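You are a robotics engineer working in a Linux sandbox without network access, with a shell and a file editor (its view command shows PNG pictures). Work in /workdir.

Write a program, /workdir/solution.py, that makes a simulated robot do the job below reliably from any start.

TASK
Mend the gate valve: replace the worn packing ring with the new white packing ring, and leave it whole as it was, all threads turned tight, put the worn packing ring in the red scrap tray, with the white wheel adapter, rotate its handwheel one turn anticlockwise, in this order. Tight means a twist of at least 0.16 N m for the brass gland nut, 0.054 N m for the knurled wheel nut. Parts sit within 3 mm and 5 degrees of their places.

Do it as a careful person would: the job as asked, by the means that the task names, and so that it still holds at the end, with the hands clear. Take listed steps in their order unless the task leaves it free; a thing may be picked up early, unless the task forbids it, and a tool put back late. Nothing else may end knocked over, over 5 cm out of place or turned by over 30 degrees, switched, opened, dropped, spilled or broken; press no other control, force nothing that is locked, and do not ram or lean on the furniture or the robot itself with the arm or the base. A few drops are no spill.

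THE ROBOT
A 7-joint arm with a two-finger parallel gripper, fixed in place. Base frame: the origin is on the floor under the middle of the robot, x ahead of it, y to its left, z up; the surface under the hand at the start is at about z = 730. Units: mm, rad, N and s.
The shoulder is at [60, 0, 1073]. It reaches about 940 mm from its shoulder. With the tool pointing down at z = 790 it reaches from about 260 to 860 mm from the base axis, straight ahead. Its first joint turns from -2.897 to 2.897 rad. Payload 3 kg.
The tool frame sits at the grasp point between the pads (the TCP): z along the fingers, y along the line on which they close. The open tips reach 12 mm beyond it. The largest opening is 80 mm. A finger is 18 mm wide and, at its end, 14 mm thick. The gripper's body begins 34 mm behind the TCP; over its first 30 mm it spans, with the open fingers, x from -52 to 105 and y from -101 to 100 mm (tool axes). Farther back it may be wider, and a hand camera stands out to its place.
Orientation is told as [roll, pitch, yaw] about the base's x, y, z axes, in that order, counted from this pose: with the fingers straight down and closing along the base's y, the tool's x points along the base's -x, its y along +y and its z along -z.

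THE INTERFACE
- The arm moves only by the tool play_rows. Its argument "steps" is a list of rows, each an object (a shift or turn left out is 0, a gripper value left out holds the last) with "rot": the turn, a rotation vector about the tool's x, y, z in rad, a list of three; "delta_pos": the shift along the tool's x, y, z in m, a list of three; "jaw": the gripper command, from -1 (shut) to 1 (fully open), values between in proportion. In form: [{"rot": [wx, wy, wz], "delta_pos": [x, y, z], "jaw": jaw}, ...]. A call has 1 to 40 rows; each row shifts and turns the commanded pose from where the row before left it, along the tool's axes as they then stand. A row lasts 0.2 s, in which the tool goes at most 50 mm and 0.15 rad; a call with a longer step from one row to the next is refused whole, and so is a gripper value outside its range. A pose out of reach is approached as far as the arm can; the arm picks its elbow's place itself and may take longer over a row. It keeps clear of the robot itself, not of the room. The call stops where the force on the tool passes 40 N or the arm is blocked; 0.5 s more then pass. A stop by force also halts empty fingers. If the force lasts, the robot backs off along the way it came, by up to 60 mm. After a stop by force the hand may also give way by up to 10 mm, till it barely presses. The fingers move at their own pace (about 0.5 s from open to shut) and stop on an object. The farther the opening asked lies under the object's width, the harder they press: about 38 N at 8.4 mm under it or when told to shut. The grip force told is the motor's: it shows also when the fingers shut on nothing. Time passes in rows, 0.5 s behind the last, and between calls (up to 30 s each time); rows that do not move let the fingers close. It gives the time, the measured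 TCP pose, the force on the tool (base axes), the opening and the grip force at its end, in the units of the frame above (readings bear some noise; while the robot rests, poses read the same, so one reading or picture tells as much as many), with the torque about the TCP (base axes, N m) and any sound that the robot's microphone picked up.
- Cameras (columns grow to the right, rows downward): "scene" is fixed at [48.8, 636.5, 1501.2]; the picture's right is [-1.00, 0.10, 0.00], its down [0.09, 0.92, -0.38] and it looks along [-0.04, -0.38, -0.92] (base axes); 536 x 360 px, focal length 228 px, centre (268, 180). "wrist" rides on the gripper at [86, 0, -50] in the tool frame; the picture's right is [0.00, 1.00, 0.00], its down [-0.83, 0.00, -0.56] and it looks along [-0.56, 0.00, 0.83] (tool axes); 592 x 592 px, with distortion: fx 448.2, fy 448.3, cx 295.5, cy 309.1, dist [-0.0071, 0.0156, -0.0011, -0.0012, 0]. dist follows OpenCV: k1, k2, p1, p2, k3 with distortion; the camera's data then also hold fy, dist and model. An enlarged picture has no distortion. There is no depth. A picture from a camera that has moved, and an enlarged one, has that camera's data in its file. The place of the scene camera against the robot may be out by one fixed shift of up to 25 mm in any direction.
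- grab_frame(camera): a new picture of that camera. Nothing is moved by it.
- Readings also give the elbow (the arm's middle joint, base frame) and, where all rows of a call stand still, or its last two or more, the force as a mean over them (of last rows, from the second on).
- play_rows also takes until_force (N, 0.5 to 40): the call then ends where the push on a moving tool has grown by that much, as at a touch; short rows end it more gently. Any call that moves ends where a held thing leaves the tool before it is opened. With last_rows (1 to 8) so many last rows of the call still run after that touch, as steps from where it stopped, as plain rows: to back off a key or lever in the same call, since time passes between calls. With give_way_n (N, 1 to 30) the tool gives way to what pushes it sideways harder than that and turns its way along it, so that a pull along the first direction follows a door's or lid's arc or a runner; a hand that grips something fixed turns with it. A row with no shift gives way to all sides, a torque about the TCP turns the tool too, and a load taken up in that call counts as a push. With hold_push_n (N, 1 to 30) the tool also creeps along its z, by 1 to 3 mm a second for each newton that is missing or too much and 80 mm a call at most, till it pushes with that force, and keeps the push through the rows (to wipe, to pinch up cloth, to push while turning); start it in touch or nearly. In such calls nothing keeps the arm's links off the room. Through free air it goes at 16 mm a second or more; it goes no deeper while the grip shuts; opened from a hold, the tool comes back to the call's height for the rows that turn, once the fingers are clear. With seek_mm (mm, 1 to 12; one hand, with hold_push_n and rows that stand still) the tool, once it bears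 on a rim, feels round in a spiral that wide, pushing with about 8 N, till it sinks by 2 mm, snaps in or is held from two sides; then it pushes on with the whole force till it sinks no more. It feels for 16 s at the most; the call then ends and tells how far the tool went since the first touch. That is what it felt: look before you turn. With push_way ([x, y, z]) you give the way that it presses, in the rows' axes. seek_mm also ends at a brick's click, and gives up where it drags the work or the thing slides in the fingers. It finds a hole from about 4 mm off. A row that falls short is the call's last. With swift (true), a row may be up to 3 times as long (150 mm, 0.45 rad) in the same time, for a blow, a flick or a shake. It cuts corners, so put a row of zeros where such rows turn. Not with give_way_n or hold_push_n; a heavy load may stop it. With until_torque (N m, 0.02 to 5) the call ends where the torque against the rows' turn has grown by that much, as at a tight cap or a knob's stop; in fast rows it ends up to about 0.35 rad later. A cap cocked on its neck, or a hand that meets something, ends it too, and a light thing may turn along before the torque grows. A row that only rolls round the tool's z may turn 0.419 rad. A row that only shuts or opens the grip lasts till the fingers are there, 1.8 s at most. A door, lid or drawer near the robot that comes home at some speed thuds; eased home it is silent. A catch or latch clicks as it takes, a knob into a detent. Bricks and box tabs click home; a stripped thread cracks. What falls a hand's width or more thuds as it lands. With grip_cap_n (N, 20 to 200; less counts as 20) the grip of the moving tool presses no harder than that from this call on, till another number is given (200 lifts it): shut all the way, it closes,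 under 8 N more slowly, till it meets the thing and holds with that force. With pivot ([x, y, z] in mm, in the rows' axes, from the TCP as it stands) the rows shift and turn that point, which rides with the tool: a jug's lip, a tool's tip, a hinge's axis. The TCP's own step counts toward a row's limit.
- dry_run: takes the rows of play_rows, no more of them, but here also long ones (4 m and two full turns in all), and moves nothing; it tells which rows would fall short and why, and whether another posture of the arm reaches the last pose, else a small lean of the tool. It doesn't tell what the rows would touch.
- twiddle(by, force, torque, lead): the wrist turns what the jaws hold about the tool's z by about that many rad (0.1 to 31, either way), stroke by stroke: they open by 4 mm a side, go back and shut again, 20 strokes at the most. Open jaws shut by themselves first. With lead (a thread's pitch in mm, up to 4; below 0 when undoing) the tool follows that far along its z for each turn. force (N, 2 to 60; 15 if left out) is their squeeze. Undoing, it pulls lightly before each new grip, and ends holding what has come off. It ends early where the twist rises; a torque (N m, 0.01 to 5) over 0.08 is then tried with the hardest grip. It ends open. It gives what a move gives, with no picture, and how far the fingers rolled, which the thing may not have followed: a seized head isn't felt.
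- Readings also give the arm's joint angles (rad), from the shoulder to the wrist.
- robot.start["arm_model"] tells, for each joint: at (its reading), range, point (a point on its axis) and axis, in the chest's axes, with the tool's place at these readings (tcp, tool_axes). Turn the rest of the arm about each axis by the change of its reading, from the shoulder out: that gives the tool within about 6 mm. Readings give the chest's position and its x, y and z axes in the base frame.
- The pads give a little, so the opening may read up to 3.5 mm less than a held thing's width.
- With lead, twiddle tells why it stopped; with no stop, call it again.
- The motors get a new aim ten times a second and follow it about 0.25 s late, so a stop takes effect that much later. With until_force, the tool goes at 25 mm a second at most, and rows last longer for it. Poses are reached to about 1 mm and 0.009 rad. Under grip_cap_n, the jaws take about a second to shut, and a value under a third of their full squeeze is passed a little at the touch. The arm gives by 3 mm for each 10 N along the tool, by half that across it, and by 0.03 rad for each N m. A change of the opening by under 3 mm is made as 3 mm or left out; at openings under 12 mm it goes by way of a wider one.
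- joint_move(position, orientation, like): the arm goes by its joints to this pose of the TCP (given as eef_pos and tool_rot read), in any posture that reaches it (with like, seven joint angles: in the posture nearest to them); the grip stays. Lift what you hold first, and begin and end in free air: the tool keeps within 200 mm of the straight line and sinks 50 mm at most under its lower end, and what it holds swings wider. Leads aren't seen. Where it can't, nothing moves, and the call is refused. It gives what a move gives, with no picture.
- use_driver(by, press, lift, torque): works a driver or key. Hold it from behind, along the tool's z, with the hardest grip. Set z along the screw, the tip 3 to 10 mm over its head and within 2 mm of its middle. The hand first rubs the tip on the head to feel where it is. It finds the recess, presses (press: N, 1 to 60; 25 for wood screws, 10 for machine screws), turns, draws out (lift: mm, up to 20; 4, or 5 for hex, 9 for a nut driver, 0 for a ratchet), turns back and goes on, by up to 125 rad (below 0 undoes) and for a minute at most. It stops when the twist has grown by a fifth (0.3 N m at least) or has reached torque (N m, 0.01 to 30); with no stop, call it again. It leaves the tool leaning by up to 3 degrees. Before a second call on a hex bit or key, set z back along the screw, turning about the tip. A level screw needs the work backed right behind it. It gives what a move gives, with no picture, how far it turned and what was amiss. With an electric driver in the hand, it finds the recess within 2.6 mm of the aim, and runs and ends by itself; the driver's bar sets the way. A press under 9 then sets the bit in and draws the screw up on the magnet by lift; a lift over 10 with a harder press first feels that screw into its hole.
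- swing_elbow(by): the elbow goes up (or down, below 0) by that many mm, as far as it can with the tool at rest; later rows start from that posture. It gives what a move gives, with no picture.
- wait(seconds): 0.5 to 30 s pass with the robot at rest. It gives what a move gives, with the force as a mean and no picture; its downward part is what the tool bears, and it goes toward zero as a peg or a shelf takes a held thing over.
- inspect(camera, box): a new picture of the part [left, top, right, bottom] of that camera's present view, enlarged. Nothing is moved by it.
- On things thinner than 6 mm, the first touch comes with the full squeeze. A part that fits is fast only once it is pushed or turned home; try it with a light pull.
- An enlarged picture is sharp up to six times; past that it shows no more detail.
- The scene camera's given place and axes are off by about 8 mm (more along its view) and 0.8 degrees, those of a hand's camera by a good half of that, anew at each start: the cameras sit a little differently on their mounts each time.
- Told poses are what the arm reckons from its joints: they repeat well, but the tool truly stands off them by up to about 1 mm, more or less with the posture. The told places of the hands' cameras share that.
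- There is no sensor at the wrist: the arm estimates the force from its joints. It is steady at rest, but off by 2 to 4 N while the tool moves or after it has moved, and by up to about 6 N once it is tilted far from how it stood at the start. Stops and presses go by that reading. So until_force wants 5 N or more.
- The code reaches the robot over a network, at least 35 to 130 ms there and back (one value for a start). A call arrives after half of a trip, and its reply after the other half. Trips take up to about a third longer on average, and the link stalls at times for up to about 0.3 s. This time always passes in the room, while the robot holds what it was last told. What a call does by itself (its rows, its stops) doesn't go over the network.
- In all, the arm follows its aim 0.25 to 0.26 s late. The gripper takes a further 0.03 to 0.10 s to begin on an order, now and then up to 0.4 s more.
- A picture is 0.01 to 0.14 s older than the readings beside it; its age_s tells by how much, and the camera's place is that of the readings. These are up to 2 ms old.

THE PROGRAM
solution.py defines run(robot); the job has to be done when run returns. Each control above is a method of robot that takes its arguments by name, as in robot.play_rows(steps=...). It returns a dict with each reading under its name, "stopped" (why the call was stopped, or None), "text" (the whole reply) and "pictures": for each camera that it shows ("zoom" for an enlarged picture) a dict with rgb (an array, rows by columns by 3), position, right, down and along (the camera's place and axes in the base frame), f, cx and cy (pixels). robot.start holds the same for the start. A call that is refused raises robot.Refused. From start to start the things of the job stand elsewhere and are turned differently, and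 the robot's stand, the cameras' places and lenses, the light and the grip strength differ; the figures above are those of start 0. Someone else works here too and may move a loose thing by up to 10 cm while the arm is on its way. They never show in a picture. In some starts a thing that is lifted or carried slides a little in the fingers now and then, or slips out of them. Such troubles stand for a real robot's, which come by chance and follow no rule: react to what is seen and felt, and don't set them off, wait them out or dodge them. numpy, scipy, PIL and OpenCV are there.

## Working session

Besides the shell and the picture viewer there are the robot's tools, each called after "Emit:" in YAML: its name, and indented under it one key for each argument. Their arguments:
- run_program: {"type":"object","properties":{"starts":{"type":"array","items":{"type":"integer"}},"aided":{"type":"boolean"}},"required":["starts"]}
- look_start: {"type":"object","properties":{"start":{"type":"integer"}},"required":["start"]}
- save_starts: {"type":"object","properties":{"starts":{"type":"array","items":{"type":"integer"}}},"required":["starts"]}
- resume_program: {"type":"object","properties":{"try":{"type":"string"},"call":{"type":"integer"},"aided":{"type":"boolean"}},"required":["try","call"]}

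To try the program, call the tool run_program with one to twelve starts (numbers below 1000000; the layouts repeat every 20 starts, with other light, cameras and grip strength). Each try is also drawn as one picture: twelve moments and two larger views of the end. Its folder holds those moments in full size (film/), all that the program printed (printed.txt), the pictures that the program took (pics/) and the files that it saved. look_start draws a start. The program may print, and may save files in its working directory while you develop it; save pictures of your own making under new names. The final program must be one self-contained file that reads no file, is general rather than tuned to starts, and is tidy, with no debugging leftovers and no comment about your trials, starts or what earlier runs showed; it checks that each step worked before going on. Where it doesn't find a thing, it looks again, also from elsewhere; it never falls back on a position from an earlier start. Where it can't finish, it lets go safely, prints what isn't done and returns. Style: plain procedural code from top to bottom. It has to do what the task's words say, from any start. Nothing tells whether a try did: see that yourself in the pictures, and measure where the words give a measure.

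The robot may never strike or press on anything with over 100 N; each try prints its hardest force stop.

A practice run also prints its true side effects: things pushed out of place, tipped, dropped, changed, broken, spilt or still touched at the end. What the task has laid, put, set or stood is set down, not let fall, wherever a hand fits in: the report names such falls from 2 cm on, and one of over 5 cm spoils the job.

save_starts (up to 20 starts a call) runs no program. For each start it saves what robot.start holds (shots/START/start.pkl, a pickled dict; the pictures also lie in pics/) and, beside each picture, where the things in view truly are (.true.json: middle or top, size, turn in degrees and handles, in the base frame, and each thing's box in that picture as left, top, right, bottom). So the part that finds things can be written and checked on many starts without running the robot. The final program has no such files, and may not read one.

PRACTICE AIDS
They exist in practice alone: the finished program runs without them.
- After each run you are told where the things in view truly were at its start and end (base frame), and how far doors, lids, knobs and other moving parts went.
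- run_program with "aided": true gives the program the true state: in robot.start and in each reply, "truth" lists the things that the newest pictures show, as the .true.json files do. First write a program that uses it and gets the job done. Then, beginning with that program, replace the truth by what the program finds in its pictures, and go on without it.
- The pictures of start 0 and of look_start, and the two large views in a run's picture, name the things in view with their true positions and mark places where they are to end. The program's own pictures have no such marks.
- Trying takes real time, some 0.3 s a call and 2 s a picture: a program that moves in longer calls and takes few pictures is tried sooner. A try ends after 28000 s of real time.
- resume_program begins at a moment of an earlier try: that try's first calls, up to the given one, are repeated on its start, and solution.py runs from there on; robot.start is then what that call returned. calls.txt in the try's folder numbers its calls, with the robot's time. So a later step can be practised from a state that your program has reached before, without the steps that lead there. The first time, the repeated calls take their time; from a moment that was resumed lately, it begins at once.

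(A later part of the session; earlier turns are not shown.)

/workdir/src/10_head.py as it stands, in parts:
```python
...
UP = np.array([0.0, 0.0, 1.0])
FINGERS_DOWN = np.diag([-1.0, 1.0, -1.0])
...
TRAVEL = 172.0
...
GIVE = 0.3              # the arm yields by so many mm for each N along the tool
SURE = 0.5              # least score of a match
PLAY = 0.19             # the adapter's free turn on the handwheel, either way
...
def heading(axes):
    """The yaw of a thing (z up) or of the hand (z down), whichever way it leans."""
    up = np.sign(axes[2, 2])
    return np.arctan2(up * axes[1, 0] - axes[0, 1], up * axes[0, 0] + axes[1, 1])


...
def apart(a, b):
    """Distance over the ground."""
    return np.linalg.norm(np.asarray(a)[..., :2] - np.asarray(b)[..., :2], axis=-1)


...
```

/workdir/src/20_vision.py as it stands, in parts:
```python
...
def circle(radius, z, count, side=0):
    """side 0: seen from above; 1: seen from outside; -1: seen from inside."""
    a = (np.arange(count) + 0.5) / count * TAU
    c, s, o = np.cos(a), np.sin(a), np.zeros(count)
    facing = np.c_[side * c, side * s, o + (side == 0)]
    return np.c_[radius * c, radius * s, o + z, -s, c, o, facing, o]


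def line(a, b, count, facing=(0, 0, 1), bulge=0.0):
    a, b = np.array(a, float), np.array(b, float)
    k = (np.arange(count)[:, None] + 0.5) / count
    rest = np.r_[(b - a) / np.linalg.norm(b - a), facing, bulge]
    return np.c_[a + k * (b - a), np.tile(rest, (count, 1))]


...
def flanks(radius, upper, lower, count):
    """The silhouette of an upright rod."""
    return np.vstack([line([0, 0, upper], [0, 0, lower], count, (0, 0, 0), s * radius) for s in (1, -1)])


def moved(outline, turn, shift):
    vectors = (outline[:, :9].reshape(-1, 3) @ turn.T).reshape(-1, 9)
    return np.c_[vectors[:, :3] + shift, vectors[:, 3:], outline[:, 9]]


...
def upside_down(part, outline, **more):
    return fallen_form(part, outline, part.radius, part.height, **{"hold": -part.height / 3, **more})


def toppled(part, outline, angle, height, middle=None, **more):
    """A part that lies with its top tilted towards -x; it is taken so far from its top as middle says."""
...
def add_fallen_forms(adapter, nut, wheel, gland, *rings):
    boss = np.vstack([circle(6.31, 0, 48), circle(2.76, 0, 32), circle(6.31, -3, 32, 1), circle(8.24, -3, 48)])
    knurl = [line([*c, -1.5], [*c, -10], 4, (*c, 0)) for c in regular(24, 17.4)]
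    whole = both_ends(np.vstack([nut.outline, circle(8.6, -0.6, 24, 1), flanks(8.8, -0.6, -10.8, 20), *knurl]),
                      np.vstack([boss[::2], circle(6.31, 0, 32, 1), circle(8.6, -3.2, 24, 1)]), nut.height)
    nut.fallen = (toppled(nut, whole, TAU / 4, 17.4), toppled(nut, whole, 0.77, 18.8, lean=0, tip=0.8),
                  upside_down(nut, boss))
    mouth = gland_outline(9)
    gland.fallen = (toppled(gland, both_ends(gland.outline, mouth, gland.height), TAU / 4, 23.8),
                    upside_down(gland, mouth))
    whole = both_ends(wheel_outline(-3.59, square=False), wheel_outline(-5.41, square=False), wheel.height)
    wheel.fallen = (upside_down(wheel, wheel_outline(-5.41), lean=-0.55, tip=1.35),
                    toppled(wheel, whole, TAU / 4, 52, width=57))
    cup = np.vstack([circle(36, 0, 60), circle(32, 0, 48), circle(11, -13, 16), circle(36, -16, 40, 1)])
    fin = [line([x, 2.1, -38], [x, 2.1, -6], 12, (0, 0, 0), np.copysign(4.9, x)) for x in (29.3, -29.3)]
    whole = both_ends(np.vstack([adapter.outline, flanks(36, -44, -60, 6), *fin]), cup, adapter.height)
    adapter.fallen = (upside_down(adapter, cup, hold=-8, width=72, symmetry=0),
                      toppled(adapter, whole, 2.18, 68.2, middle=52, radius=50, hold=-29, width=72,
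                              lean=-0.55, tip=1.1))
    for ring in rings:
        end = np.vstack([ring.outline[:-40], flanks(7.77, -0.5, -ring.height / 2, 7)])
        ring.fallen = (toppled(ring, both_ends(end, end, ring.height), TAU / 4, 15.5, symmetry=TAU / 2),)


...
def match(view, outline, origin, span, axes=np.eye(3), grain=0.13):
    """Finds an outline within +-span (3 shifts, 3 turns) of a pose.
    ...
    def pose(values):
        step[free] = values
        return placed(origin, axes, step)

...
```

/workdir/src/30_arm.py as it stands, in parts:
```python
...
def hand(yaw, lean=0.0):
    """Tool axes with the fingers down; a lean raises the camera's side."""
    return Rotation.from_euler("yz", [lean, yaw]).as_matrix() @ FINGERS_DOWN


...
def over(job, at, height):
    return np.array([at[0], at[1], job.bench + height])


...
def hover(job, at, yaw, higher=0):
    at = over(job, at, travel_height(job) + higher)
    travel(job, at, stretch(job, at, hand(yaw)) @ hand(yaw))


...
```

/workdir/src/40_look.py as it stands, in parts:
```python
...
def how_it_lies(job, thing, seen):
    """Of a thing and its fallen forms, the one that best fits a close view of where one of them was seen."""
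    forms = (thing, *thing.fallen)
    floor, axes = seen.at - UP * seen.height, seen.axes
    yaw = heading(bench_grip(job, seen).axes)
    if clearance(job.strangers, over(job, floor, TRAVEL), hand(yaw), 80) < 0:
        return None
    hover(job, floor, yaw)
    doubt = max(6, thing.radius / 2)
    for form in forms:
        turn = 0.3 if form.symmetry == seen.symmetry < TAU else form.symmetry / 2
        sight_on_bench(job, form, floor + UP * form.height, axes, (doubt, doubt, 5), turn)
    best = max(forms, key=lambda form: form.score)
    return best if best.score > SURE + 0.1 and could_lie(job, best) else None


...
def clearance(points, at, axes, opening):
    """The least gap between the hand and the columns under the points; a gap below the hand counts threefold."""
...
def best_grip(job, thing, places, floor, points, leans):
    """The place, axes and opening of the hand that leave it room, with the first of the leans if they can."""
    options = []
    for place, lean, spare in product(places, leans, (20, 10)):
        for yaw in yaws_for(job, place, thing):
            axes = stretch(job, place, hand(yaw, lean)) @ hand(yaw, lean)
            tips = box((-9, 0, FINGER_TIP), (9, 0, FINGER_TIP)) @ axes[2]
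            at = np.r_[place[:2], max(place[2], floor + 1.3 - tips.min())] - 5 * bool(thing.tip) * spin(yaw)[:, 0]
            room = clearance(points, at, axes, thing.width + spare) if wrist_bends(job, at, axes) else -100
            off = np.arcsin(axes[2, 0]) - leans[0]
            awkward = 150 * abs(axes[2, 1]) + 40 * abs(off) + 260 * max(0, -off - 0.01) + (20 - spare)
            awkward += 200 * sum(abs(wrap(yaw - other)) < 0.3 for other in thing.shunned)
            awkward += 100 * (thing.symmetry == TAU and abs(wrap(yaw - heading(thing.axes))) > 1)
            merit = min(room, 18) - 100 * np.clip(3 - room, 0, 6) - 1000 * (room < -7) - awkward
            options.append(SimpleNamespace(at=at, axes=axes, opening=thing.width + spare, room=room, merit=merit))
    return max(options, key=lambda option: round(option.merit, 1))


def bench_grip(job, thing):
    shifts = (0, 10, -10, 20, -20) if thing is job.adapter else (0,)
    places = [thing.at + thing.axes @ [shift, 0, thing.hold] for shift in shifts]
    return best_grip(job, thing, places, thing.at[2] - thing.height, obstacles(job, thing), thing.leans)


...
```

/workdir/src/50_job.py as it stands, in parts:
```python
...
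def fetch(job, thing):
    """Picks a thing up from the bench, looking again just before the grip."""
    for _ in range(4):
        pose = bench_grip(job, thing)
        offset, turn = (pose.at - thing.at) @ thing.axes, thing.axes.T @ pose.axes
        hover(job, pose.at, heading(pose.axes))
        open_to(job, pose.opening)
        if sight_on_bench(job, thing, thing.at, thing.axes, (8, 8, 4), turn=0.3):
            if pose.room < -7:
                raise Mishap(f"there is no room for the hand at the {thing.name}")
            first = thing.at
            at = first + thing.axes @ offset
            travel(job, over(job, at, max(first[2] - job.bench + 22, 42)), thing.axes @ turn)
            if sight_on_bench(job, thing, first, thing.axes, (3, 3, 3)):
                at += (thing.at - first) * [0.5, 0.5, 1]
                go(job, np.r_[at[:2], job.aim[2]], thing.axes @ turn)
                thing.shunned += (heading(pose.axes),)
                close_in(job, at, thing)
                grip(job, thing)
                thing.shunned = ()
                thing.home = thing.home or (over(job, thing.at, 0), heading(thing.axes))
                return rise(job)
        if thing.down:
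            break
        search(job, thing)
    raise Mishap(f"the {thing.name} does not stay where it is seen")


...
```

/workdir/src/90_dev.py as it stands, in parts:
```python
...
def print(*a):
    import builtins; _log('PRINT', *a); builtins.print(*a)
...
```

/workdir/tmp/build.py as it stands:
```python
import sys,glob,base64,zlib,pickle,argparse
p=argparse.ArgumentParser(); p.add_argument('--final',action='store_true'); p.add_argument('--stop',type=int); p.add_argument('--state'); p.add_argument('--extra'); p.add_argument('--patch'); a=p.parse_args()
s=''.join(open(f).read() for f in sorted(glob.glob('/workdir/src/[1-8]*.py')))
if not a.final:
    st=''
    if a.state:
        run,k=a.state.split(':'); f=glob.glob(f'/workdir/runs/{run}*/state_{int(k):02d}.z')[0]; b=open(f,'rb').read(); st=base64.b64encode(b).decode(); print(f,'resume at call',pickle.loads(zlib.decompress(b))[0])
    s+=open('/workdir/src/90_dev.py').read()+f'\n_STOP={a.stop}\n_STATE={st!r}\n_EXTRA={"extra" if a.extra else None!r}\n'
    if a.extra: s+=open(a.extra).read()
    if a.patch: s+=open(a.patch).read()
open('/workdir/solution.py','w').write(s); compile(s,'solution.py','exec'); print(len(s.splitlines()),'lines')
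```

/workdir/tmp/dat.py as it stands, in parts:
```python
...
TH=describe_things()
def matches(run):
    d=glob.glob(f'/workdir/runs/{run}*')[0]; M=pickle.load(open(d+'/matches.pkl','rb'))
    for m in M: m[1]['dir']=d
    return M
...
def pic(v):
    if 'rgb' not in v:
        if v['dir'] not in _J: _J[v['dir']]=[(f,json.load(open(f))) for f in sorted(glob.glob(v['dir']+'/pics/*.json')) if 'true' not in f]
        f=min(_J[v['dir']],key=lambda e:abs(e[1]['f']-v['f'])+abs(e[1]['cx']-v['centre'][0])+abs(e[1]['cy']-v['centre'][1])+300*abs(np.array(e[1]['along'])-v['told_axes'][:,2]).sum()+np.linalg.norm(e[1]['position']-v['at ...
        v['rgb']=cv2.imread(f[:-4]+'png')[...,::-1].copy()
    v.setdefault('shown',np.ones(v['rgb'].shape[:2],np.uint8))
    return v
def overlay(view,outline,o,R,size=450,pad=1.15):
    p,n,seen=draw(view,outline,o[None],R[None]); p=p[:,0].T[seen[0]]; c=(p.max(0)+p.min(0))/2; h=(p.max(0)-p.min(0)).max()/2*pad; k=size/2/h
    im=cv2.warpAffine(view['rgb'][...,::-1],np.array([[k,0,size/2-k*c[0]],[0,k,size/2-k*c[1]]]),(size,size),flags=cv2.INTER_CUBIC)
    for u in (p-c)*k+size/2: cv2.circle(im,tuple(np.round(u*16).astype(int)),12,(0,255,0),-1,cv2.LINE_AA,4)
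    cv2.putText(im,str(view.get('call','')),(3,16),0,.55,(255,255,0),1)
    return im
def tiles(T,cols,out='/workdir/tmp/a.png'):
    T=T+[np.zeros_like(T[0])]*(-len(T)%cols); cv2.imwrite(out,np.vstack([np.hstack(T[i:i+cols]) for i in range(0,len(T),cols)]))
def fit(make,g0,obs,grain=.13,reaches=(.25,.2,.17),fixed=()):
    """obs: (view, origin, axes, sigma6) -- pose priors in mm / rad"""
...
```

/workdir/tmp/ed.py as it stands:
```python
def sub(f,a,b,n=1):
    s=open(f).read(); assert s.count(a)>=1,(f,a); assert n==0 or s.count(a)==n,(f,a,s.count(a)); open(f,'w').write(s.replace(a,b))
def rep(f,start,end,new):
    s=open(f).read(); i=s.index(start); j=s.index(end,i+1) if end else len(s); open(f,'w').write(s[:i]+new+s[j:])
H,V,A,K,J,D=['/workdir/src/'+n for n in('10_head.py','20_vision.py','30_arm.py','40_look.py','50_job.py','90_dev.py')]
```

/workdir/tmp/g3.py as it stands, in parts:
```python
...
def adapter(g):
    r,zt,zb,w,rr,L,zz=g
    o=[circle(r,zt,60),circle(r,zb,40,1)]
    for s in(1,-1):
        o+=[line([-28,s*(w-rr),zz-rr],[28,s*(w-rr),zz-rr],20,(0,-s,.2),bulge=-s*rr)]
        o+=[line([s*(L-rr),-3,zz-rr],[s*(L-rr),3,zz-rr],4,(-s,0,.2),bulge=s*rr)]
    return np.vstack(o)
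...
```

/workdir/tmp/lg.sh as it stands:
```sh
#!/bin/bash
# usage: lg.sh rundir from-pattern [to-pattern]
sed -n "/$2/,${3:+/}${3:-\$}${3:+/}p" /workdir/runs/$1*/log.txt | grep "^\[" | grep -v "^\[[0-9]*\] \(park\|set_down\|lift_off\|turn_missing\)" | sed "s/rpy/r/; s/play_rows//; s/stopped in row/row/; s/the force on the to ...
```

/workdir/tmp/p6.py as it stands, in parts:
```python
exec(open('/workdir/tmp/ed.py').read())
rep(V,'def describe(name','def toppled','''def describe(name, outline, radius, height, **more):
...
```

```bash
cd /workdir; W=180 tmp/lg.sh 040_start0 "STEP right wheel adapter" | head -14; echo ----; W=200 tmp/lg.sh 040_start9 "PRINT adapter 124 -> 0" | sed -n '8,52p' | grep -v "score 0.[0-4].* adapter score"; echo ---; grep -B4 "slipped" runs/040_start[03]/log.txt | cut -d- -f2- | cut -c1-200 | grep -v match
```

```text
[51] STEP right wheel adapter
[51] search wheel adapter
[54] match adapter score 0.75 [578.98 438.23 791.7 ] d [ 1.68 1.07 -4.32] r [ 0. 0. 119.] (TRUE, [579.0, 438.0], [730.0, 790.0], 123.0, 0)
[54] how_it_lies wheel adapter wheel adapter
[54] grip [589.24 421.26 778.02] wrist 1.40 lean 0.00 roll 0.00 open 34 room 6.2
[54] LIES None
[55] match adapter/down score 0.41 [568.56 428.39 784.15] d [ 3.86 1.32 -11.87] r [0. 0. 0.] (TRUE, [579.0, 438.0], [730.0, 790.0], 123.0, 0)
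[56] match adapter/down score 0.18 [609.15 511.06 801.13] d [-5.95 -1.7 5.11] r [0. 0. 0.] (TRUE, [579.0, 438.0], [730.0, 790.0], 123.0, 0)
[57] match adapter/down score 0.22 [541.33 597.19 790.86] d [-8.26 16.39 -5.16] r [0. 0. 0.] (TRUE, [579.0, 438.0], [730.0, 790.0], 123.0, 0)
[58] match adapter/side score 0.41 [569.46 429.47 815.62] d [-3.51 -4.33 11.4 ] r [ 0. 0. -136.3] (TRUE, [579.0, 438.0], [730.0, 790.0], 123.0, 0)
[59] match adapter/side score 0.28 [624.97 510.87 797.45] d [-3.99 -3.43 -6.77] r [ 0. 0. -143.3] (TRUE, [579.0, 438.0], [730.0, 790.0], 123.0, 0)
[60] match adapter/side score 0.28 [654.45 552.18 807.75] d [-13.01 2.88 3.53] r [ 0. 0. 36.7] (TRUE, [579.0, 438.0], [730.0, 790.0], 123.0, 0)
[61] match adapter/side score 0.35 [737.85 615.05 802.88] d [ 0.39 16.75 -1.34] r [ 0. 0. 35.9] (TRUE, [579.0, 438.0], [730.0, 790.0], 123.0, 0)
[64] match adapter score 0.84 [579.42 438.27 792.02] d [-2.92 3.63 -4. ] r [ 0. 0. 123.2] (TRUE, [579.0, 438.0], [730.0, 790.0], 123.0, 0)
----
[144] place [489.41 86.05 729.56] [265.4 -87.67] r 438 wrist -0.50 lean 1.10 0.1s
[146] swing_elbow {by: 300} t 193.8 [492.0, 87.8, 941.0] [0.0, 0.002, -0.298] F [0.8, 1.0, -0.8] Tz -0.08 w 67.9 [ 1.2 -0.2 -1. 2.6 -0.3 0.7 0.7] stop: 
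[150] {until_force: 6} t 201.6 [491.5, 87.4, 768.3] [-0.005, 1.106, -0.302] F [2.8, 0.7, -0.9] Tz 0.02 w 67.9 stop: row 13: F
[155] unwind
[156] swing_elbow {by: 300} t 210.2 [491.2, 87.0, 901.0] [0.002, -0.001, -0.305] F [0.7, 0.6, -0.4] Tz 0.13 w 79.7 [ 1.9 0.2 -1.6 2.6 0.3 0.6 0.3] stop: 
[158] swing_elbow {by: 300} t 214.0 [491.2, 87.0, 1078.8] [0.002, -0.002, -0.307] F [0.9, 1.0, 0.1] Tz 0.18 w 79.7 [ 2.7 0.4 -2.6 2.4 0.2 1.1 0.3] stop: 
[160] joint_move {position: [589.3715360354607, 106.61039740783671, 1079.5581753069255], orientation: [0, 0, 0.19873221918571288], like: [0.19873221918571288, 0, 0, 2.1, 0, 1.1, 0]} t 219.9 [589.8, 10
[163] match adapter score 0.48 [472.01 91.3 787.6 ] d [ 1.79 1.58 -7.96] r [ 0. 0. 84.6] (TRUE, [480.0, 86.0], [706.0, 799.0], -114.0, 124)
[164] match adapter score 0.25 [504.21 240.3 783.03] d [ 8.78 9.46 -12.53] r [ 0. 0. 102.8] (TRUE, [480.0, 86.0], [706.0, 799.0], -114.0, 124)
[165] match adapter score 0.43 [471.81 207.53 803.68] d [1.59 4.41 8.13] r [ 0. 0. 134.6] (TRUE, [480.0, 86.0], [706.0, 799.0], -114.0, 124)
[166] match adapter score 0.26 [430.48 154.7 808.19] d [-4.46 -0.54 12.63] r [ 0. 0. 134.8] (TRUE, [480.0, 86.0], [706.0, 799.0], -114.0, 124)
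[167] match adapter/down score 0.41 [466.8 89.32 781.87] d [ 4.13 2.12 -13.68] r [0. 0. 0.] (TRUE, [480.0, 86.0], [706.0, 799.0], -114.0, 124)
[168] match adapter/down score 0.25 [464.64 195.92 782.02] d [-13.14 -9.72 -13.54] r [0. 0. 0.] (TRUE, [480.0, 86.0], [706.0, 799.0], -114.0, 124)
[169] match adapter/side score 0.70 [463.91 93.3 796.64] d [ 2.22 0.5 -7.12] r [ 0. 0. 156.1] (TRUE, [480.0, 86.0], [706.0, 799.0], -114.0, 124)
[169] how_it_lies wheel adapter wheel adapter
[169] grip [468.15 91.11 768.76] wrist 2.50 lean -0.55 roll 0.00 open 92 room 44.2
[171] match adapter score 0.40 [473.65 89.37 785.15] d [10.08 -3.78 -4.41] r [ 0. 0. -114.8] (TRUE, [480.0, 86.0], [706.0, 799.0], -114.0, 124)
[172] match adapter/down score 0.17 [480.8 87.6 791.56] d [17.22 -5.54 2. ] r [ 0. 0. 156.1] (TRUE, [480.0, 86.0], [706.0, 799.0], -114.0, 124)
[173] match adapter/side score 0.64 [463.43 92.18 798.66] d [-0.14 -0.96 0.9 ] r [ 0. 0. 156.1] (TRUE, [480.0, 86.0], [706.0, 799.0], -114.0, 124)
[173] LIES adapter/side
[173] tip_over wheel adapter
[173] fetch wheel adapter
[173] grip [467.53 90.35 768.76] wrist 2.51 lean -0.55 roll 0.00 open 92 room 45.0
[176] match adapter/side score 0.63 [464.71 92.35 801.27] d [ 1.75 -0.03 3.51] r [ 0. 0. 155.5] (TRUE, [480.0, 86.0], [706.0, 799.0], -114.0, 124)
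[178] match adapter/side score 0.59 [462.46 93.65 797.98] d [-0.31 0.49 0.22] r [ 0. 0. 154.8] (TRUE, [480.0, 86.0], [706.0, 799.0], -114.0, 124)
[189] {grip_cap_n: 200} t 252.3 [465.9, 91.0, 769.0] [0.004, -0.55, 2.702] F [1.1, -0.2, -1.9] Tz -0.12 w 71.5 stop: 
[191] place [754.41 76.05 729.56] [459.37 93.16] r 699 wrist 0.50 lean 0.45 0.2s
[193] swing_elbow {by: 300} t 261.8 [753.9, 77.1, 941.5] [-0.004, -0.002, 0.614] F [0.2, 0.0, -0.6] Tz 0.08 w 71.3 [ 0.3 0.6 -0.2 1.6 0.1 1. -0.6] stop: 
[197] {until_force: 6} t 268.6 [754.5, 75.9, 771.4] [0.0, 0.452, 0.611] F [0.6, 0.3, 1.1] Tz -0.01 w 71.3 stop: row 12: F
[204] STEP right wheel adapter
[204] search wheel adapter
[207] match adapter score 0.39 [718.96 41.19 809.37] d [-3.2 5.42 13.82] r [ 0. 0. 89.3] (TRUE, [715.0, 30.0], [706.0, 799.0], 156.0, 124)
[208] match adapter score 0.26 [724.97 58.98 797.16] d [ -7.27 -12.07 1.6 ] r [ 0. 0. 141.3] (TRUE, [715.0, 30.0], [706.0, 799.0], 156.0, 124)
[209] match adapter/down score 0.30 [716.34 41.09 783.63] d [ 1.74 -4.76 -11.93] r [0. 0. 0.] (TRUE, [715.0, 30.0], [706.0, 799.0], 156.0, 124)
[210] match adapter/side score 0.73 [722.97 48.04 796.11] d [ 1.23 -1.31 -7.65] r [ 0. 0. 64.7] (TRUE, [715.0, 30.0], [706.0, 799.0], 156.0, 124)
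[210] how_it_lies wheel adapter wheel adapter
[210] grip [720.38 43.66 768.76] wrist 1.06 lean -0.55 roll 0.00 open 92 room 100.0
[212] match adapter score 0.40 [719.19 35.07 787.07] d [ -3.32 -13.11 -2.48] r [ 0. 0. -25.2] (TRUE, [715.0, 30.0], [706.0, 799.0], 156.0, 124)
[213] match adapter/down score 0.19 [715.96 31.94 785.61] d [ -6.56 -16.24 -3.95] r [ 0. 0. 64.7] (TRUE, [715.0, 30.0], [706.0, 799.0], 156.0, 124)
[214] match adapter/side score 0.63 [722.16 45.16 800.63] d [-0.35 -3.02 2.87] r [ 0. 0. 65.5] (TRUE, [715.0, 30.0], [706.0, 799.0], 156.0, 124)
[214] LIES adapter/side
[214] grip [720.75 42.05 768.76] wrist 1.08 lean -0.55 roll 0.00 open 92 room 100.0
[214] tip_over wheel adapter
[214] fetch wheel adapter
[214] grip [720.75 42.05 768.76] wrist 1.08 lean -0.55 roll 0.00 open 92 room 100.0
---
[702]     play_rows {'grip_cap_n': 200} t 888.4 [548.8, 131.1, 747.8] [0.007, -0.548, 1.208] F [0.9, -2.1, 1.7] Tz 0.25 w 49.0     stop: 
[703]     play_rows {} t 889.6 [549.2, 130.9, 766.9] [0.002, -0.547, 1.206] F [-0.4, -1.5, -1.3] Tz 0.04 w 0.0     stop: stopped in row 4: the held thing left the tool; the commanded pose is now the m
runs/040_start0/log.txt:[704] PRINT   the handwheel slipped out of the fingers.
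-
[732]     play_rows {'grip_cap_n': 200} t 922.5 [547.7, 132.9, 747.3] [-0.005, -0.551, 1.238] F [0.4, -0.6, 0.5] Tz 0.12 w 48.3     stop: stopped in row 1: the force on the tool passed its limit at 40
[733]     play_rows {'grip_cap_n': 200} t 923.2 [547.8, 132.9, 747.3] [-0.005, -0.551, 1.238] F [0.3, -0.5, -0.5] Tz 0.12 w 48.3     stop: 
[735] place [644.36 271.78 730.02] [293.01 103.78] r 644 wrist -1.30 lean 1.35 0.2s
[739]     play_rows {} t 936.4 [643.6, 271.8, 789.6] [-0.01, 1.347, -0.874] F [-0.8, -2.8, -2.3] Tz 0.02 w 0.0     stop: stopped in row 7: the held thing left the tool; the commanded pose is now the m
runs/040_start0/log.txt:[740] PRINT   the handwheel slipped out of the fingers.
-
[802]     play_rows {'grip_cap_n': 200} t 1015.9 [546.0, 127.1, 745.8] [0.003, -0.546, 1.142] F [0.5, -1.7, -0.6] Tz 0.24 w 50.4     stop: 
[804] place [644.36 271.78 730.02] [293.01 103.78] r 644 wrist -1.30 lean 1.35 0.2s
[805]     play_rows {} t 1022.1 [609.4, 218.7, 927.0] [0.002, -0.199, -0.136] F [0.7, -3.1, -0.4] Tz 0.12 w 0.0 thud    stop: stopped in row 13: the held thing left the tool; the commanded pose is now
runs/040_start0/log.txt:[806] PRINT SETUP the handwheel slipped out of the fingers
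-
[299]     play_rows {'grip_cap_n': 200} t 367.8 [390.4, -366.8, 747.1] [-0.005, -0.55, 0.194] F [1.3, 0.9, 0.2] Tz 0.13 w 50.4     stop: 
[301] place [ 474.95 -294.49  730.78] [275.2   28.09] r 509 wrist -0.50 lean 1.35 0.1s
[302]     play_rows {} t 373.0 [434.1, -328.2, 923.7] [-0.009, -0.264, -0.492] F [0.5, 0.1, 0.5] Tz 0.04 w 0.0 thud    stop: stopped in row 8: the held thing left the tool; the commanded pose is now t
runs/040_start3/log.txt:[303] PRINT SETUP the handwheel slipped out of the fingers
```

```bash
cd /workdir; cat > tmp/t26.py <<'E'
exec(open('/workdir/tmp/t8.py').read())
T=[]; f=TH['adapter'].fallen[1]
for run in ('040_start9','040_start5'):
    seen=0
    for n,v,o,sp,ax,r in matches(run):
        t=[x for x in v['truth'] if 'adapter' in x['name'] and 'centre' in x and x['tilt']==124]
        if n=='adapter/side' and t and apart(t[0]['centre'],r[0])<35 and not v['held'] and seen<(9 if '9' in run[-1] else 3):
            seen+=1; pic(v); m=match(v,f.outline,r[0],[8,8,5,0,0,.3],r[1],f.grain); print(v['call'],round(r[2],2),round(m[2],2),m[0],end=' | ')
            T.append(overlay(v,f.outline,m[0],m[1],440))
tiles(T,4)
E
python3 tmp/t26.py
```

```text
90 0.7 0.69 [447.49  98.64 796.85] | 94 0.64 0.64 [448.03  97.3  799.96] | 97 0.64 0.64 [447.99  97.9  800.21] | 99 0.59 0.58 [447.1   97.3  797.71] | 169 0.7 0.7 [463.93  93.33 796.55] | 173 0.64 0.63 [463.39  92.18 798.54] | 176 0.63 0.63 [464.7   92.31 801.03] | 178 0.59 0.59 [462.47  93.63 797.99] | 210 0.73 0.73 [723.02  48.   795.92] | 81 0.75 0.76 [481.8  166.62 794.15] | 85 0.68 0.58 [481.05 167.16 801.96] | 88 0.7 0.58 [481.66 167.38 802.38] | 
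```

View /workdir/tmp/a.png

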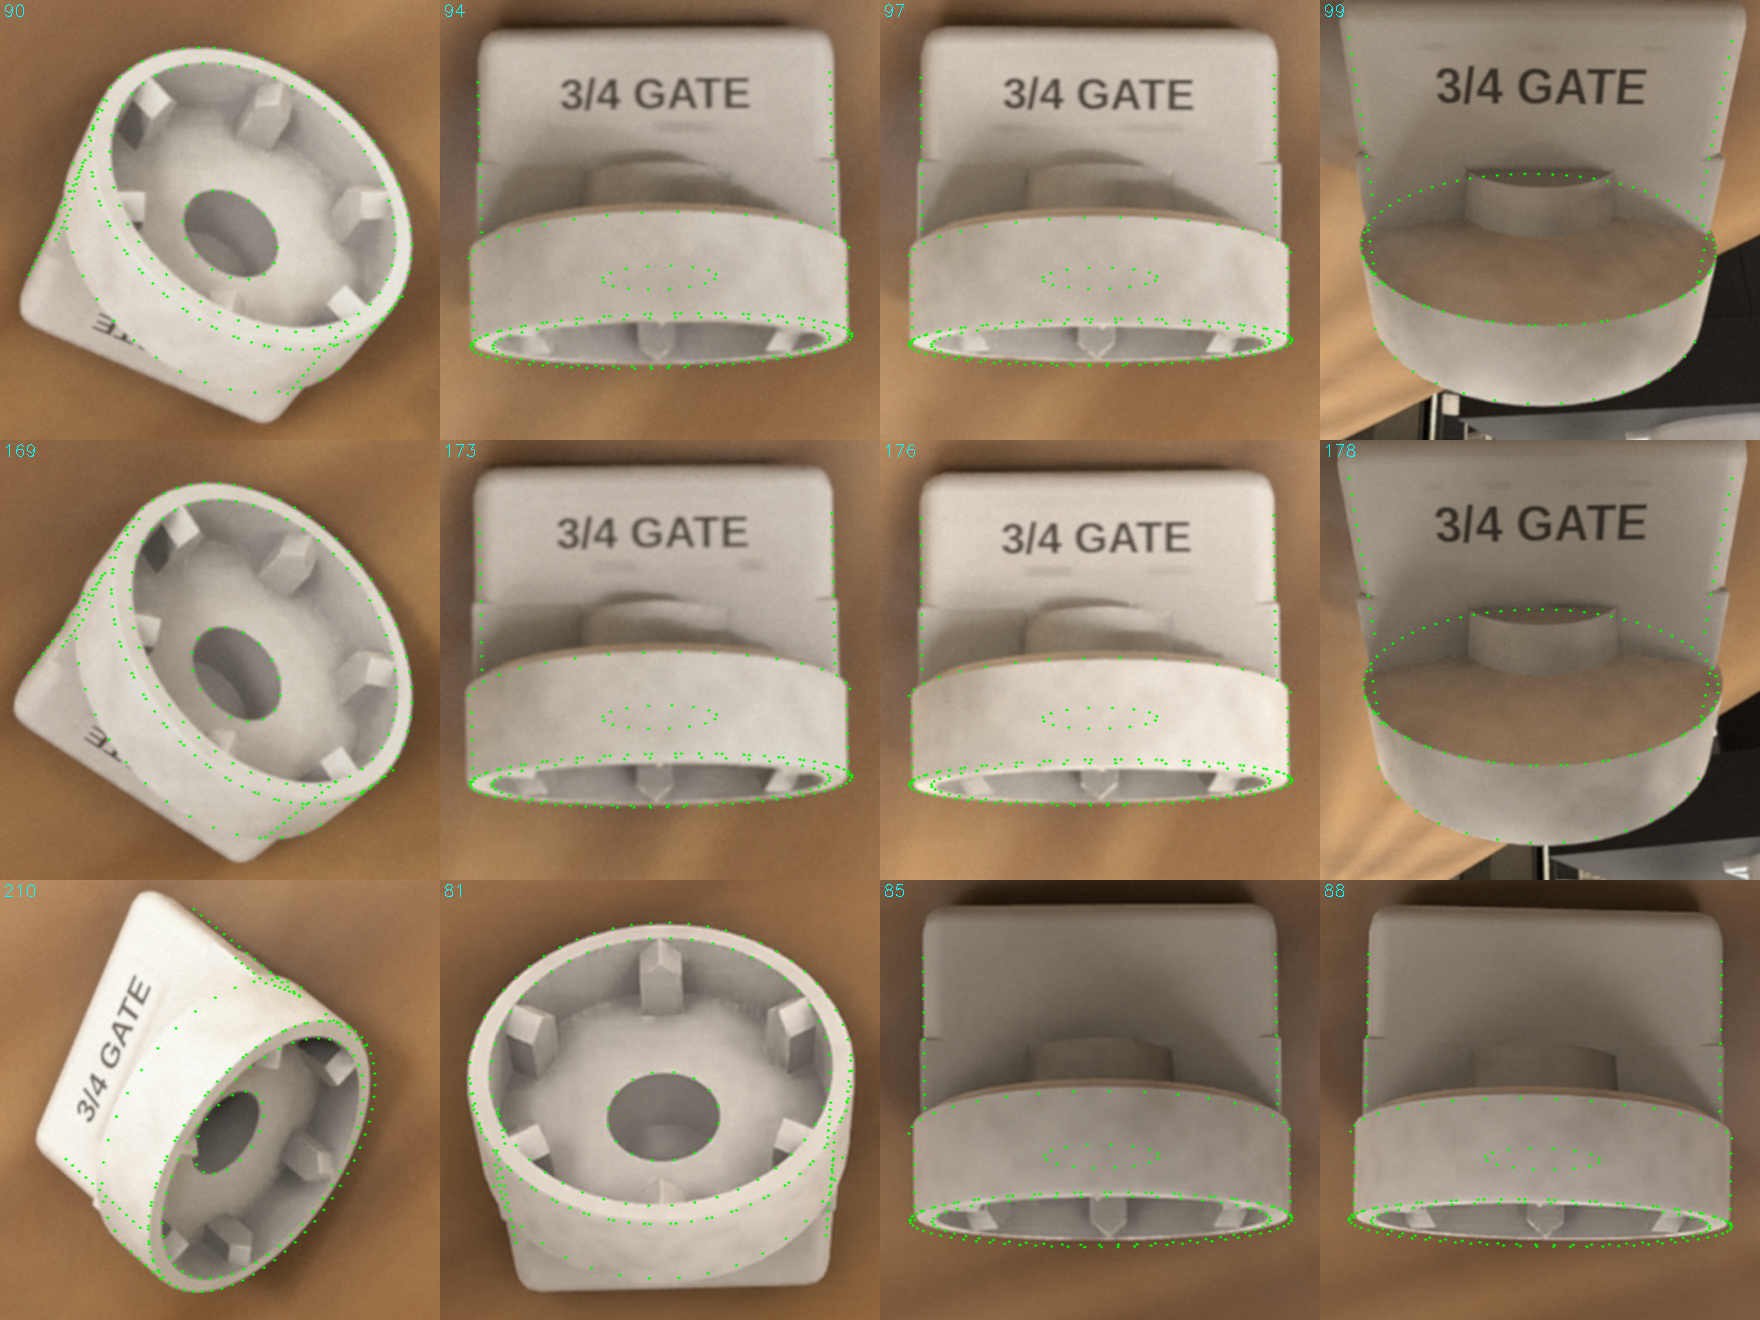

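```bash
cd /workdir; cat > tmp/t27.py <<'E'
exec(open('/workdir/tmp/t8.py').read())
A=TH['adapter']
def make(g):
    ztop,angle,half,top,inner=g
    disc=np.vstack([circle(36,ztop,48,1),circle(36,-60,48,1)])
    mouth=moved(np.vstack([circle(36,0,40),circle(inner,0,40)]),FINGERS_DOWN,-60*UP)
    fin=[line([x,0,-28],[x,0,-6],12,(0,0,0),np.copysign(4.9,x)) for x in (half,-half)]
    o=np.vstack([disc,mouth,flanks(36,ztop,-60,8),*fin,line([-28,0,top],[28,0,top],24,(0,0,0),4.9)])
    return toppled(A,o,angle/20,68.2,middle=52).outline
obs=[]
for run in ('040_start9','040_start5'):
    seen=0
    for n,v,o,sp,ax,r in matches(run):
        t=[x for x in v['truth'] if 'adapter' in x['name'] and 'centre' in x and x['tilt']==124]
        if n=='adapter/side' and t and apart(t[0]['centre'],r[0])<35 and not v['held'] and seen<(9 if '9' in run[-1] else 4) and r[2]>.55:
            seen+=1; pic(v); obs.append((v,r[0],r[1],np.array([9,9,9,0,0,1])))
g=fit(make,[-42.5,2.17*20,29.3,-4.9,32],obs[:9],grain=.35,reaches=(2,1.2,.8))
T=[]
for v,o,R,_ in obs[:8]:
    m=match(v,make(g),o,[8,8,5,0,0,.3],R,.35); T.append(overlay(v,make(g),m[0],m[1],330))
tiles(T,4)
E
python3 tmp/t27.py
```

```text
shape [-42.721, 43.073, 29.545, -3.94, 32.168]
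    90 [-0.27  0.24 -0.54] 0.68
    94 [-0.89  0.5  -1.87] 0.71
    97 [-0.27 -0.03 -0.06] 0.68
    99 [ 0.94 -0.46  0.39] 0.58
    169 [-0.25  0.34 -0.33] 0.69
    173 [0.6  0.24 2.02] 0.69
    176 [-0.95  0.1  -0.88] 0.70
    178 [ 1.2  -1.39  0.64] 0.57
    210 [-0.01 -0.65  0.24] 0.72
```

View /workdir/tmp/a.png

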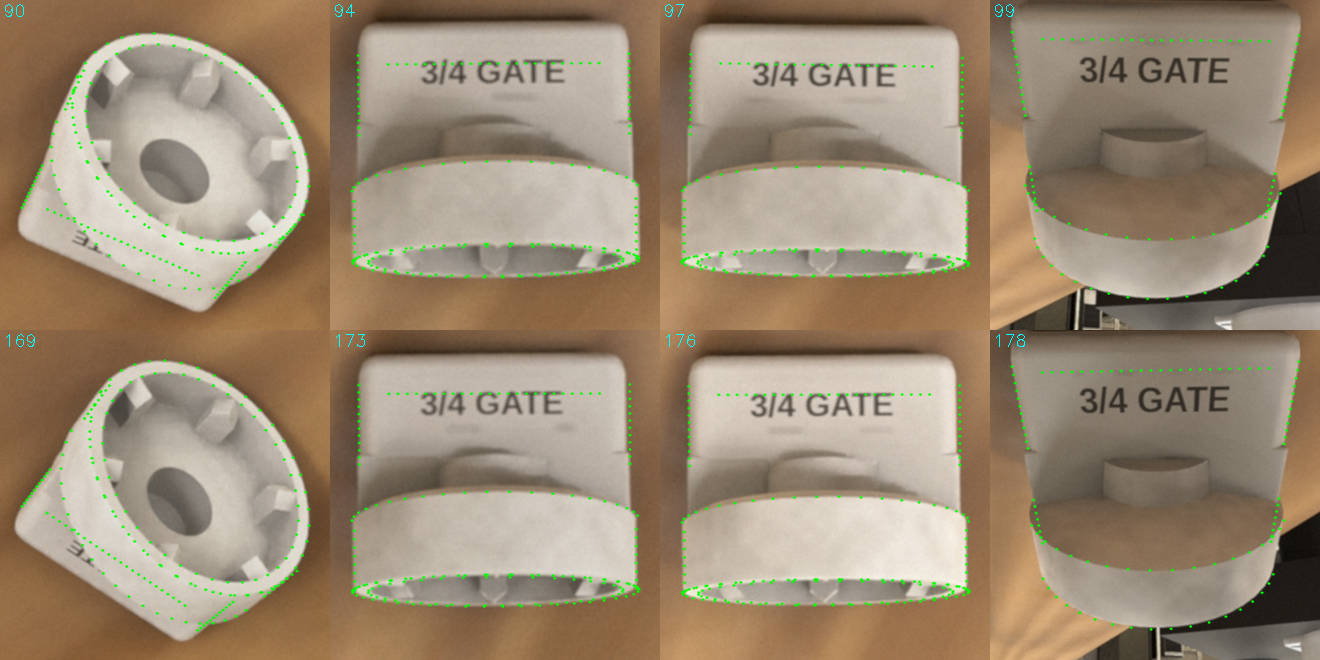

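```bash
cd /workdir; sed -i 's/24,(0,0,0),4.9)/24,(0,0,0),-4.9)/; s/\[-42.5,2.17\*20,29.3,-4.9,32\]/[-42.7,43.1,29.4,-4.9,32.1]/' tmp/t27.py; python3 tmp/t27.py
```

```text
shape [-42.375, 43.023, 29.849, -3.589, 32.178]
    90 [-0.28  0.32 -0.43] 0.80
    94 [-1.47  0.55 -2.93] 0.84
    97 [-1.55  0.41 -2.83] 0.82
    99 [-1.26  0.17  0.  ] 0.74
    169 [-0.15  0.43 -0.74] 0.80
    173 [-0.82  1.05 -1.62] 0.83
    176 [-2.17  1.03 -3.89] 0.83
    178 [-1.05 -0.56 -0.  ] 0.75
    210 [-0.04 -0.71  0.9 ] 0.84
```

```bash
cd /workdir; cat > tmp/x.py <<'E'
exec(open('tmp/ed.py').read())
rep(V,'    cup = np.vstack([circle(36, 0, 60)','    for ring in rings:','''    mouth = np.vstack([circle(36, 0, 40), circle(32.2, 0, 40)])
    cup = np.vstack([mouth, circle(11, -13, 16), circle(36, -17.6, 32, 1)])
    whole = np.vstack([moved(mouth, FINGERS_DOWN, -60 * UP), circle(36, -42.4, 48, 1), circle(36, -60, 48, 1),
                       flanks(36, -42.4, -60, 8), line([-28, 0, -3.6], [28, 0, -3.6], 24, (0, 0, 0), -4.9),
                       *(line([29.8 * s, 0, -28], [29.8 * s, 0, -6], 12, (0, 0, 0), 4.9 * s) for s in (1, -1))])
    adapter.fallen = (upside_down(adapter, cup, hold=-8, width=72, symmetry=0),
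                      toppled(adapter, whole, 2.15, 68.2, middle=52, radius=50, hold=-29, width=72,
                              lean=-0.55, tip=1.1))
''')
sub(K,'''    yaw = heading(bench_grip(job, seen).axes)
    if clearance(job.strangers, over(job, floor, TRAVEL), hand(yaw), 80) < 0:
        return None
    hover(job, floor, yaw)
''','''    pose = bench_grip(job, seen)
    if clearance(job.strangers, over(job, pose.at, TRAVEL), hand(heading(pose.axes)), 80) < min(0, pose.room - 3):
        return None
    hover(job, pose.at, heading(pose.axes))
''')
E
python3 tmp/x.py; sed -n '/^def how_it_lies/,/^def spot/p' src/40_look.py
```

```text
def how_it_lies(job, thing, seen):
    """Of a thing and its fallen forms, the one that best fits a close view of where one of them was seen."""
    forms = (thing, *thing.fallen)
    floor, axes = seen.at - UP * seen.height, seen.axes
    pose = bench_grip(job, seen)
    if clearance(job.strangers, over(job, pose.at, TRAVEL), hand(heading(pose.axes)), 80) < min(0, pose.room - 3):
        return None
    hover(job, pose.at, heading(pose.axes))
    doubt = max(6, thing.radius / 2)
    for form in forms:
        turn = 0.3 if form.symmetry == seen.symmetry < TAU else form.symmetry / 2
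        sight_on_bench(job, form, floor + UP * form.height, axes, (doubt, doubt, 5), turn)
    best = max(forms, key=lambda form: form.score)
    return best if best.score > SURE + 0.1 and could_lie(job, best) else None


def spot(job, thing):
```

```bash
cd /workdir; cat > tmp/x.py <<'E'
exec(open('tmp/ed.py').read())
sub(K,'80) < min(0, pose.room - 3):','80) < NO_ROOM:')
sub(K,'1000 * (room < -7)','1000 * (room < NO_ROOM)')
sub(J,'if pose.room < -7:','if pose.room < NO_ROOM:')
sub(H,'SURE = 0.5 ','NO_ROOM = -7.0          # a reckoned gap round the hand at which it is sure to touch\nSURE = 0.5 ')
E
python3 tmp/x.py; python3 tmp/build.py --state 039_start60:12
```

```text
/workdir/runs/039_start60/state_12.z resume at call 648
1637 lines
```

Emit:
resume_program:
  try: "039_start60"
  call: 648
  aided: true

```text
start 60: the program ran to its end; ended at 1198 s after 251 calls; force stops 2, the hardest at 40 N; side effects: none; picture: runs/041_start60/film.png
truly, at the start (base frame, mm): white packing ring middle [187.0, 612.0, 748.0], turned -45.0 degrees; brass gland nut middle [364.0, 407.0, 824.0], turned -45.0 degrees; red practice handwheel middle [364.0, 407.0, 855.0], turned -45.0 degrees; knurled wheel nut middle [364.0, 407.0, 866.0], turned -45.0 degrees; red scrap tray top [324.0, 624.0, 734.0], turned 4.0 degrees; white wheel adapter middle [579.0, 438.0, 760.0], turned 123.0 degrees; red scrap tray middle [324.0, 624.0, 743.0], turned 4.0 degrees
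truly, at the end (base frame, mm): brass gland nut middle [364.0, 407.0, 824.0], turned -10.0 degrees; red practice handwheel middle [364.0, 407.0, 855.0], turned -45.0 degrees; knurled wheel nut middle [364.0, 407.0, 866.0], turned -180.0 degrees; red scrap tray top [324.0, 624.0, 734.0], turned 4.0 degrees; white wheel adapter middle [505.0, 131.0, 752.0], turned -78.0 degrees
truly, parts that move: blue kit box inner wall turns from 90 (shut) to 0 (open) degrees: 0 at the start, 0 to 0 on the way, 0 at the end; brass valve stem turns from 0 (shut) to 1440 (open) degrees: 0 at the start, 0 to 0 on the way, 0 at the end; blue kit box wall top turns from 90 (shut) to 0 (open) degrees: 0 at the start, 0 to 0 on the way, 0 at the end; blue kit box front wall turns from 90 (shut) to 0 (open) degrees: -0 at the start, -0 to -0 on the way, -0 at the end
Trouble with 'turn the handwheel': the wheel adapter slipped out of the fingers.
Trouble with 'turn the handwheel': the wheel adapter does not stay where it is seen.
Trouble with 'turn the handwheel': the wheel adapter does not stay where it is seen.
Trouble with 'turn the handwheel': the wheel adapter does not stay where it is seen.
Trouble with 'turn the handwheel': the wheel adapter does not stay where it is seen.
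Trouble with 'turn the handwheel': the wheel adapter does not stay where it is seen.
Trouble with 'turn the handwheel': the wheel adapter does not stay where it is seen.
Trouble with 'turn the handwheel': the wheel adapter does not stay where it is seen.
NOT DONE turn the handwheel sim 1197.9 calls 899 real 457
```

```bash
cd /workdir; W=170 tmp/lg.sh 041_start60 "search wheel" | grep -v "score 0.[0-3]" | head -46
```

```text
[677] search wheel adapter
[681] match adapter score 0.47 [681.59 275.39 807.1 ] d [13.88 -9.67 11.14] r [ 0. 0. 100.] (TRUE, [668.0, 280.0], [730.0, 790.0], -62.0, 180)
[685] match adapter/down score 0.86 [668.78 277.85 786.46] d [ 6.11 -2.17 -9.49] r [0. 0. 0.] (TRUE, [668.0, 280.0], [730.0, 790.0], -62.0, 180)
[685] how_it_lies wheel adapter wheel adapter
[685] grip [661.98 276.68 781.95] wrist 0.00 lean -0.30 roll -0.00 open 92 room 52.5
[687] match adapter score 0.44 [673.42 283.42 789.4 ] d [ 6.9 4.65 -0.55] r [ 0. 0. -31.1] (TRUE, [668.0, 280.0], [730.0, 790.0], -62.0, 180)
[688] match adapter/down score 0.96 [668.38 279.21 788.57] d [ 1.86 0.44 -1.38] r [0. 0. 0.] (TRUE, [668.0, 280.0], [730.0, 790.0], -62.0, 180)
[689] match adapter/side score 0.43 [676.91 276.44 795.53] d [10.39 -2.33 -2.62] r [ 0. 0. -150.8] (TRUE, [668.0, 280.0], [730.0, 790.0], -62.0, 180)
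[689] LIES adapter/down
[689] grip [663.15 276.8 781.95] wrist 0.00 lean -0.30 roll -0.00 open 92 room 53.3
[689] tip_over wheel adapter
[689] fetch wheel adapter
[689] grip [663.15 276.8 781.95] wrist 0.00 lean -0.30 roll -0.00 open 92 room 53.3
[692] match adapter/down score 0.96 [668. 279.32 788.31] d [ 0.31 0.43 -1.65] r [0. 0. 0.] (TRUE, [668.0, 280.0], [730.0, 790.0], -62.0, 180)
[694] match adapter/down score 0.88 [668.44 279.43 789. ] d [ 1.24 0.49 -0.95] r [0. 0. 0.] (TRUE, [668.0, 280.0], [730.0, 790.0], -62.0, 180)
[701] {grip_cap_n: 200} t 942.8 [662.2, 276.7, 782.0] [-0.002, -0.3, 0.434] F [0.0, 1.0, 1.9] Tz 0.02 w 71.4 stop: 
[703] place [524.31 131.12 729.95] [307.84 -80.37] r 482 wrist 0.00 lean 0.90 0.1s
[708] {until_force: 6} t 955.2 [524.9, 131.5, 772.1] [-0.002, 0.899, 0.274] F [1.0, -1.4, -0.3] Tz -0.13 w 71.4 stop: row 12: F
[717] match adapter score 0.41 [508.44 131.77 791.59] d [ 2.08 0.11 -4.36] r [ 0. 0. 101.7] (TRUE, [505.0, 131.0], [706.0, 799.0], -78.0, 124)
[722] match adapter/side score 0.89 [523.84 134.04 794.46] d [ 3.63 -0.28 -9.69] r [ 0. 0. 11.4] (TRUE, [505.0, 131.0], [706.0, 799.0], -78.0, 124)
[722] how_it_lies wheel adapter wheel adapter
[722] grip [527.24 134.56 769.15] wrist 3.06 lean -0.55 roll -0.00 open 92 room 69.5
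[724] match adapter score 0.56 [515.31 132.93 789.81] d [-7.03 -0.64 -0.14] r [ 0. 0. -61.3] (TRUE, [505.0, 131.0], [706.0, 799.0], -78.0, 124)
[725] match adapter/down score 0.43 [524.93 134.66 785.97] d [ 2.59 1.09 -3.98] r [ 0. 0. 11.4] (TRUE, [505.0, 131.0], [706.0, 799.0], -78.0, 124)
[726] match adapter/side score 0.69 [521.82 134.01 796.82] d [-0.53 0.44 -1.33] r [ 0. 0. 11.7] (TRUE, [505.0, 131.0], [706.0, 799.0], -78.0, 124)
[726] LIES adapter/side
[726] grip [527.46 135.17 769.15] wrist 3.06 lean -0.55 roll 0.00 open 92 room 68.9
[726] tip_over wheel adapter
[726] fetch wheel adapter
[726] grip [527.46 135.17 769.15] wrist 3.06 lean -0.55 roll 0.00 open 92 room 68.9
[729] match adapter/side score 0.69 [521.73 134.05 796.81] d [-0.83 -0.11 -1.34] r [ 0. 0. 11.7] (TRUE, [505.0, 131.0], [706.0, 799.0], -78.0, 124)
[731] match adapter/side score 0.42 [521.6 133.94 797.77] d [-0.89 -0.27 -0.38] r [0. 0. 8.9] (TRUE, [505.0, 131.0], [706.0, 799.0], -78.0, 124)
[731] PRINT Trouble with turn the handwheel: the wheel adapter does not stay where it is seen.
[731] joints [ 0.66 0.56 -0.41 1.99 0.26 1.2 -3.27] [526.4 136.2 819. ] [-0.005, -0.553, -2.93] 
[731] recover
[735] match crown score 0.85 [365.01 406.92 857.99] d [ 0.7 0.8 -0.96] r [ 0. 0. 14.6] (TRUE, [364.0, 407.0], [850.0, 861.0], -45.0, 0) 
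[735] missing deg 359.70722698057386
[735] fetch wheel adapter
[735] grip [522.49 134.21 786.15] wrist -1.35 lean 0.00 roll 0.00 open 34 room 100.0
[738] search wheel adapter
[741] swing_elbow {by: 300} t 999.6 [478.8, 121.2, 1024.7] [0.002, 0.0, 0.277] F [0.5, 0.8, -0.3] Tz 0.01 w 79.8 [ 1. -0.3 -0.7 2.5 -0.3 0.9 0.2] stop: 
[743] match adapter score 0.41 [511.93 131.74 782.92] d [ 4.2 2.21 -13.03] r [ 0. 0. 102.1] (TRUE, [505.0, 131.0], [706.0, 799.0], -78.0, 124)
[749] match adapter/side score 0.88 [523.87 134.81 794.12] d [ 4.38 0.1 -10.03] r [ 0. 0. 11.5] (TRUE, [505.0, 131.0], [706.0, 799.0], -78.0, 124)
[749] how_it_lies wheel adapter wheel adapter
[749] grip [526.97 135.28 769.15] wrist 3.06 lean -0.55 roll -0.00 open 92 room 68.7
[751] match adapter score 0.58 [515.31 132.22 789.94] d [-6.76 -2.06 -0.01] r [ 0. 0. 86.8] (TRUE, [505.0, 131.0], [706.0, 799.0], -78.0, 124)
```

```bash
cd /workdir; cat > tmp/t26.py <<'E'
exec(open('/workdir/tmp/t8.py').read())
T=[]; f=TH['adapter'].fallen[1]
for n,v,o,sp,ax,r in matches('041_start60'):
    if v['call'] in (726,731,724):
        pic(v); T.append(overlay(v,f.outline if '/' in n else TH['adapter'].outline,r[0],r[1],500,1.3))
tiles(T,3)
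E
python3 tmp/t26.py
```

```text
(no output)
```

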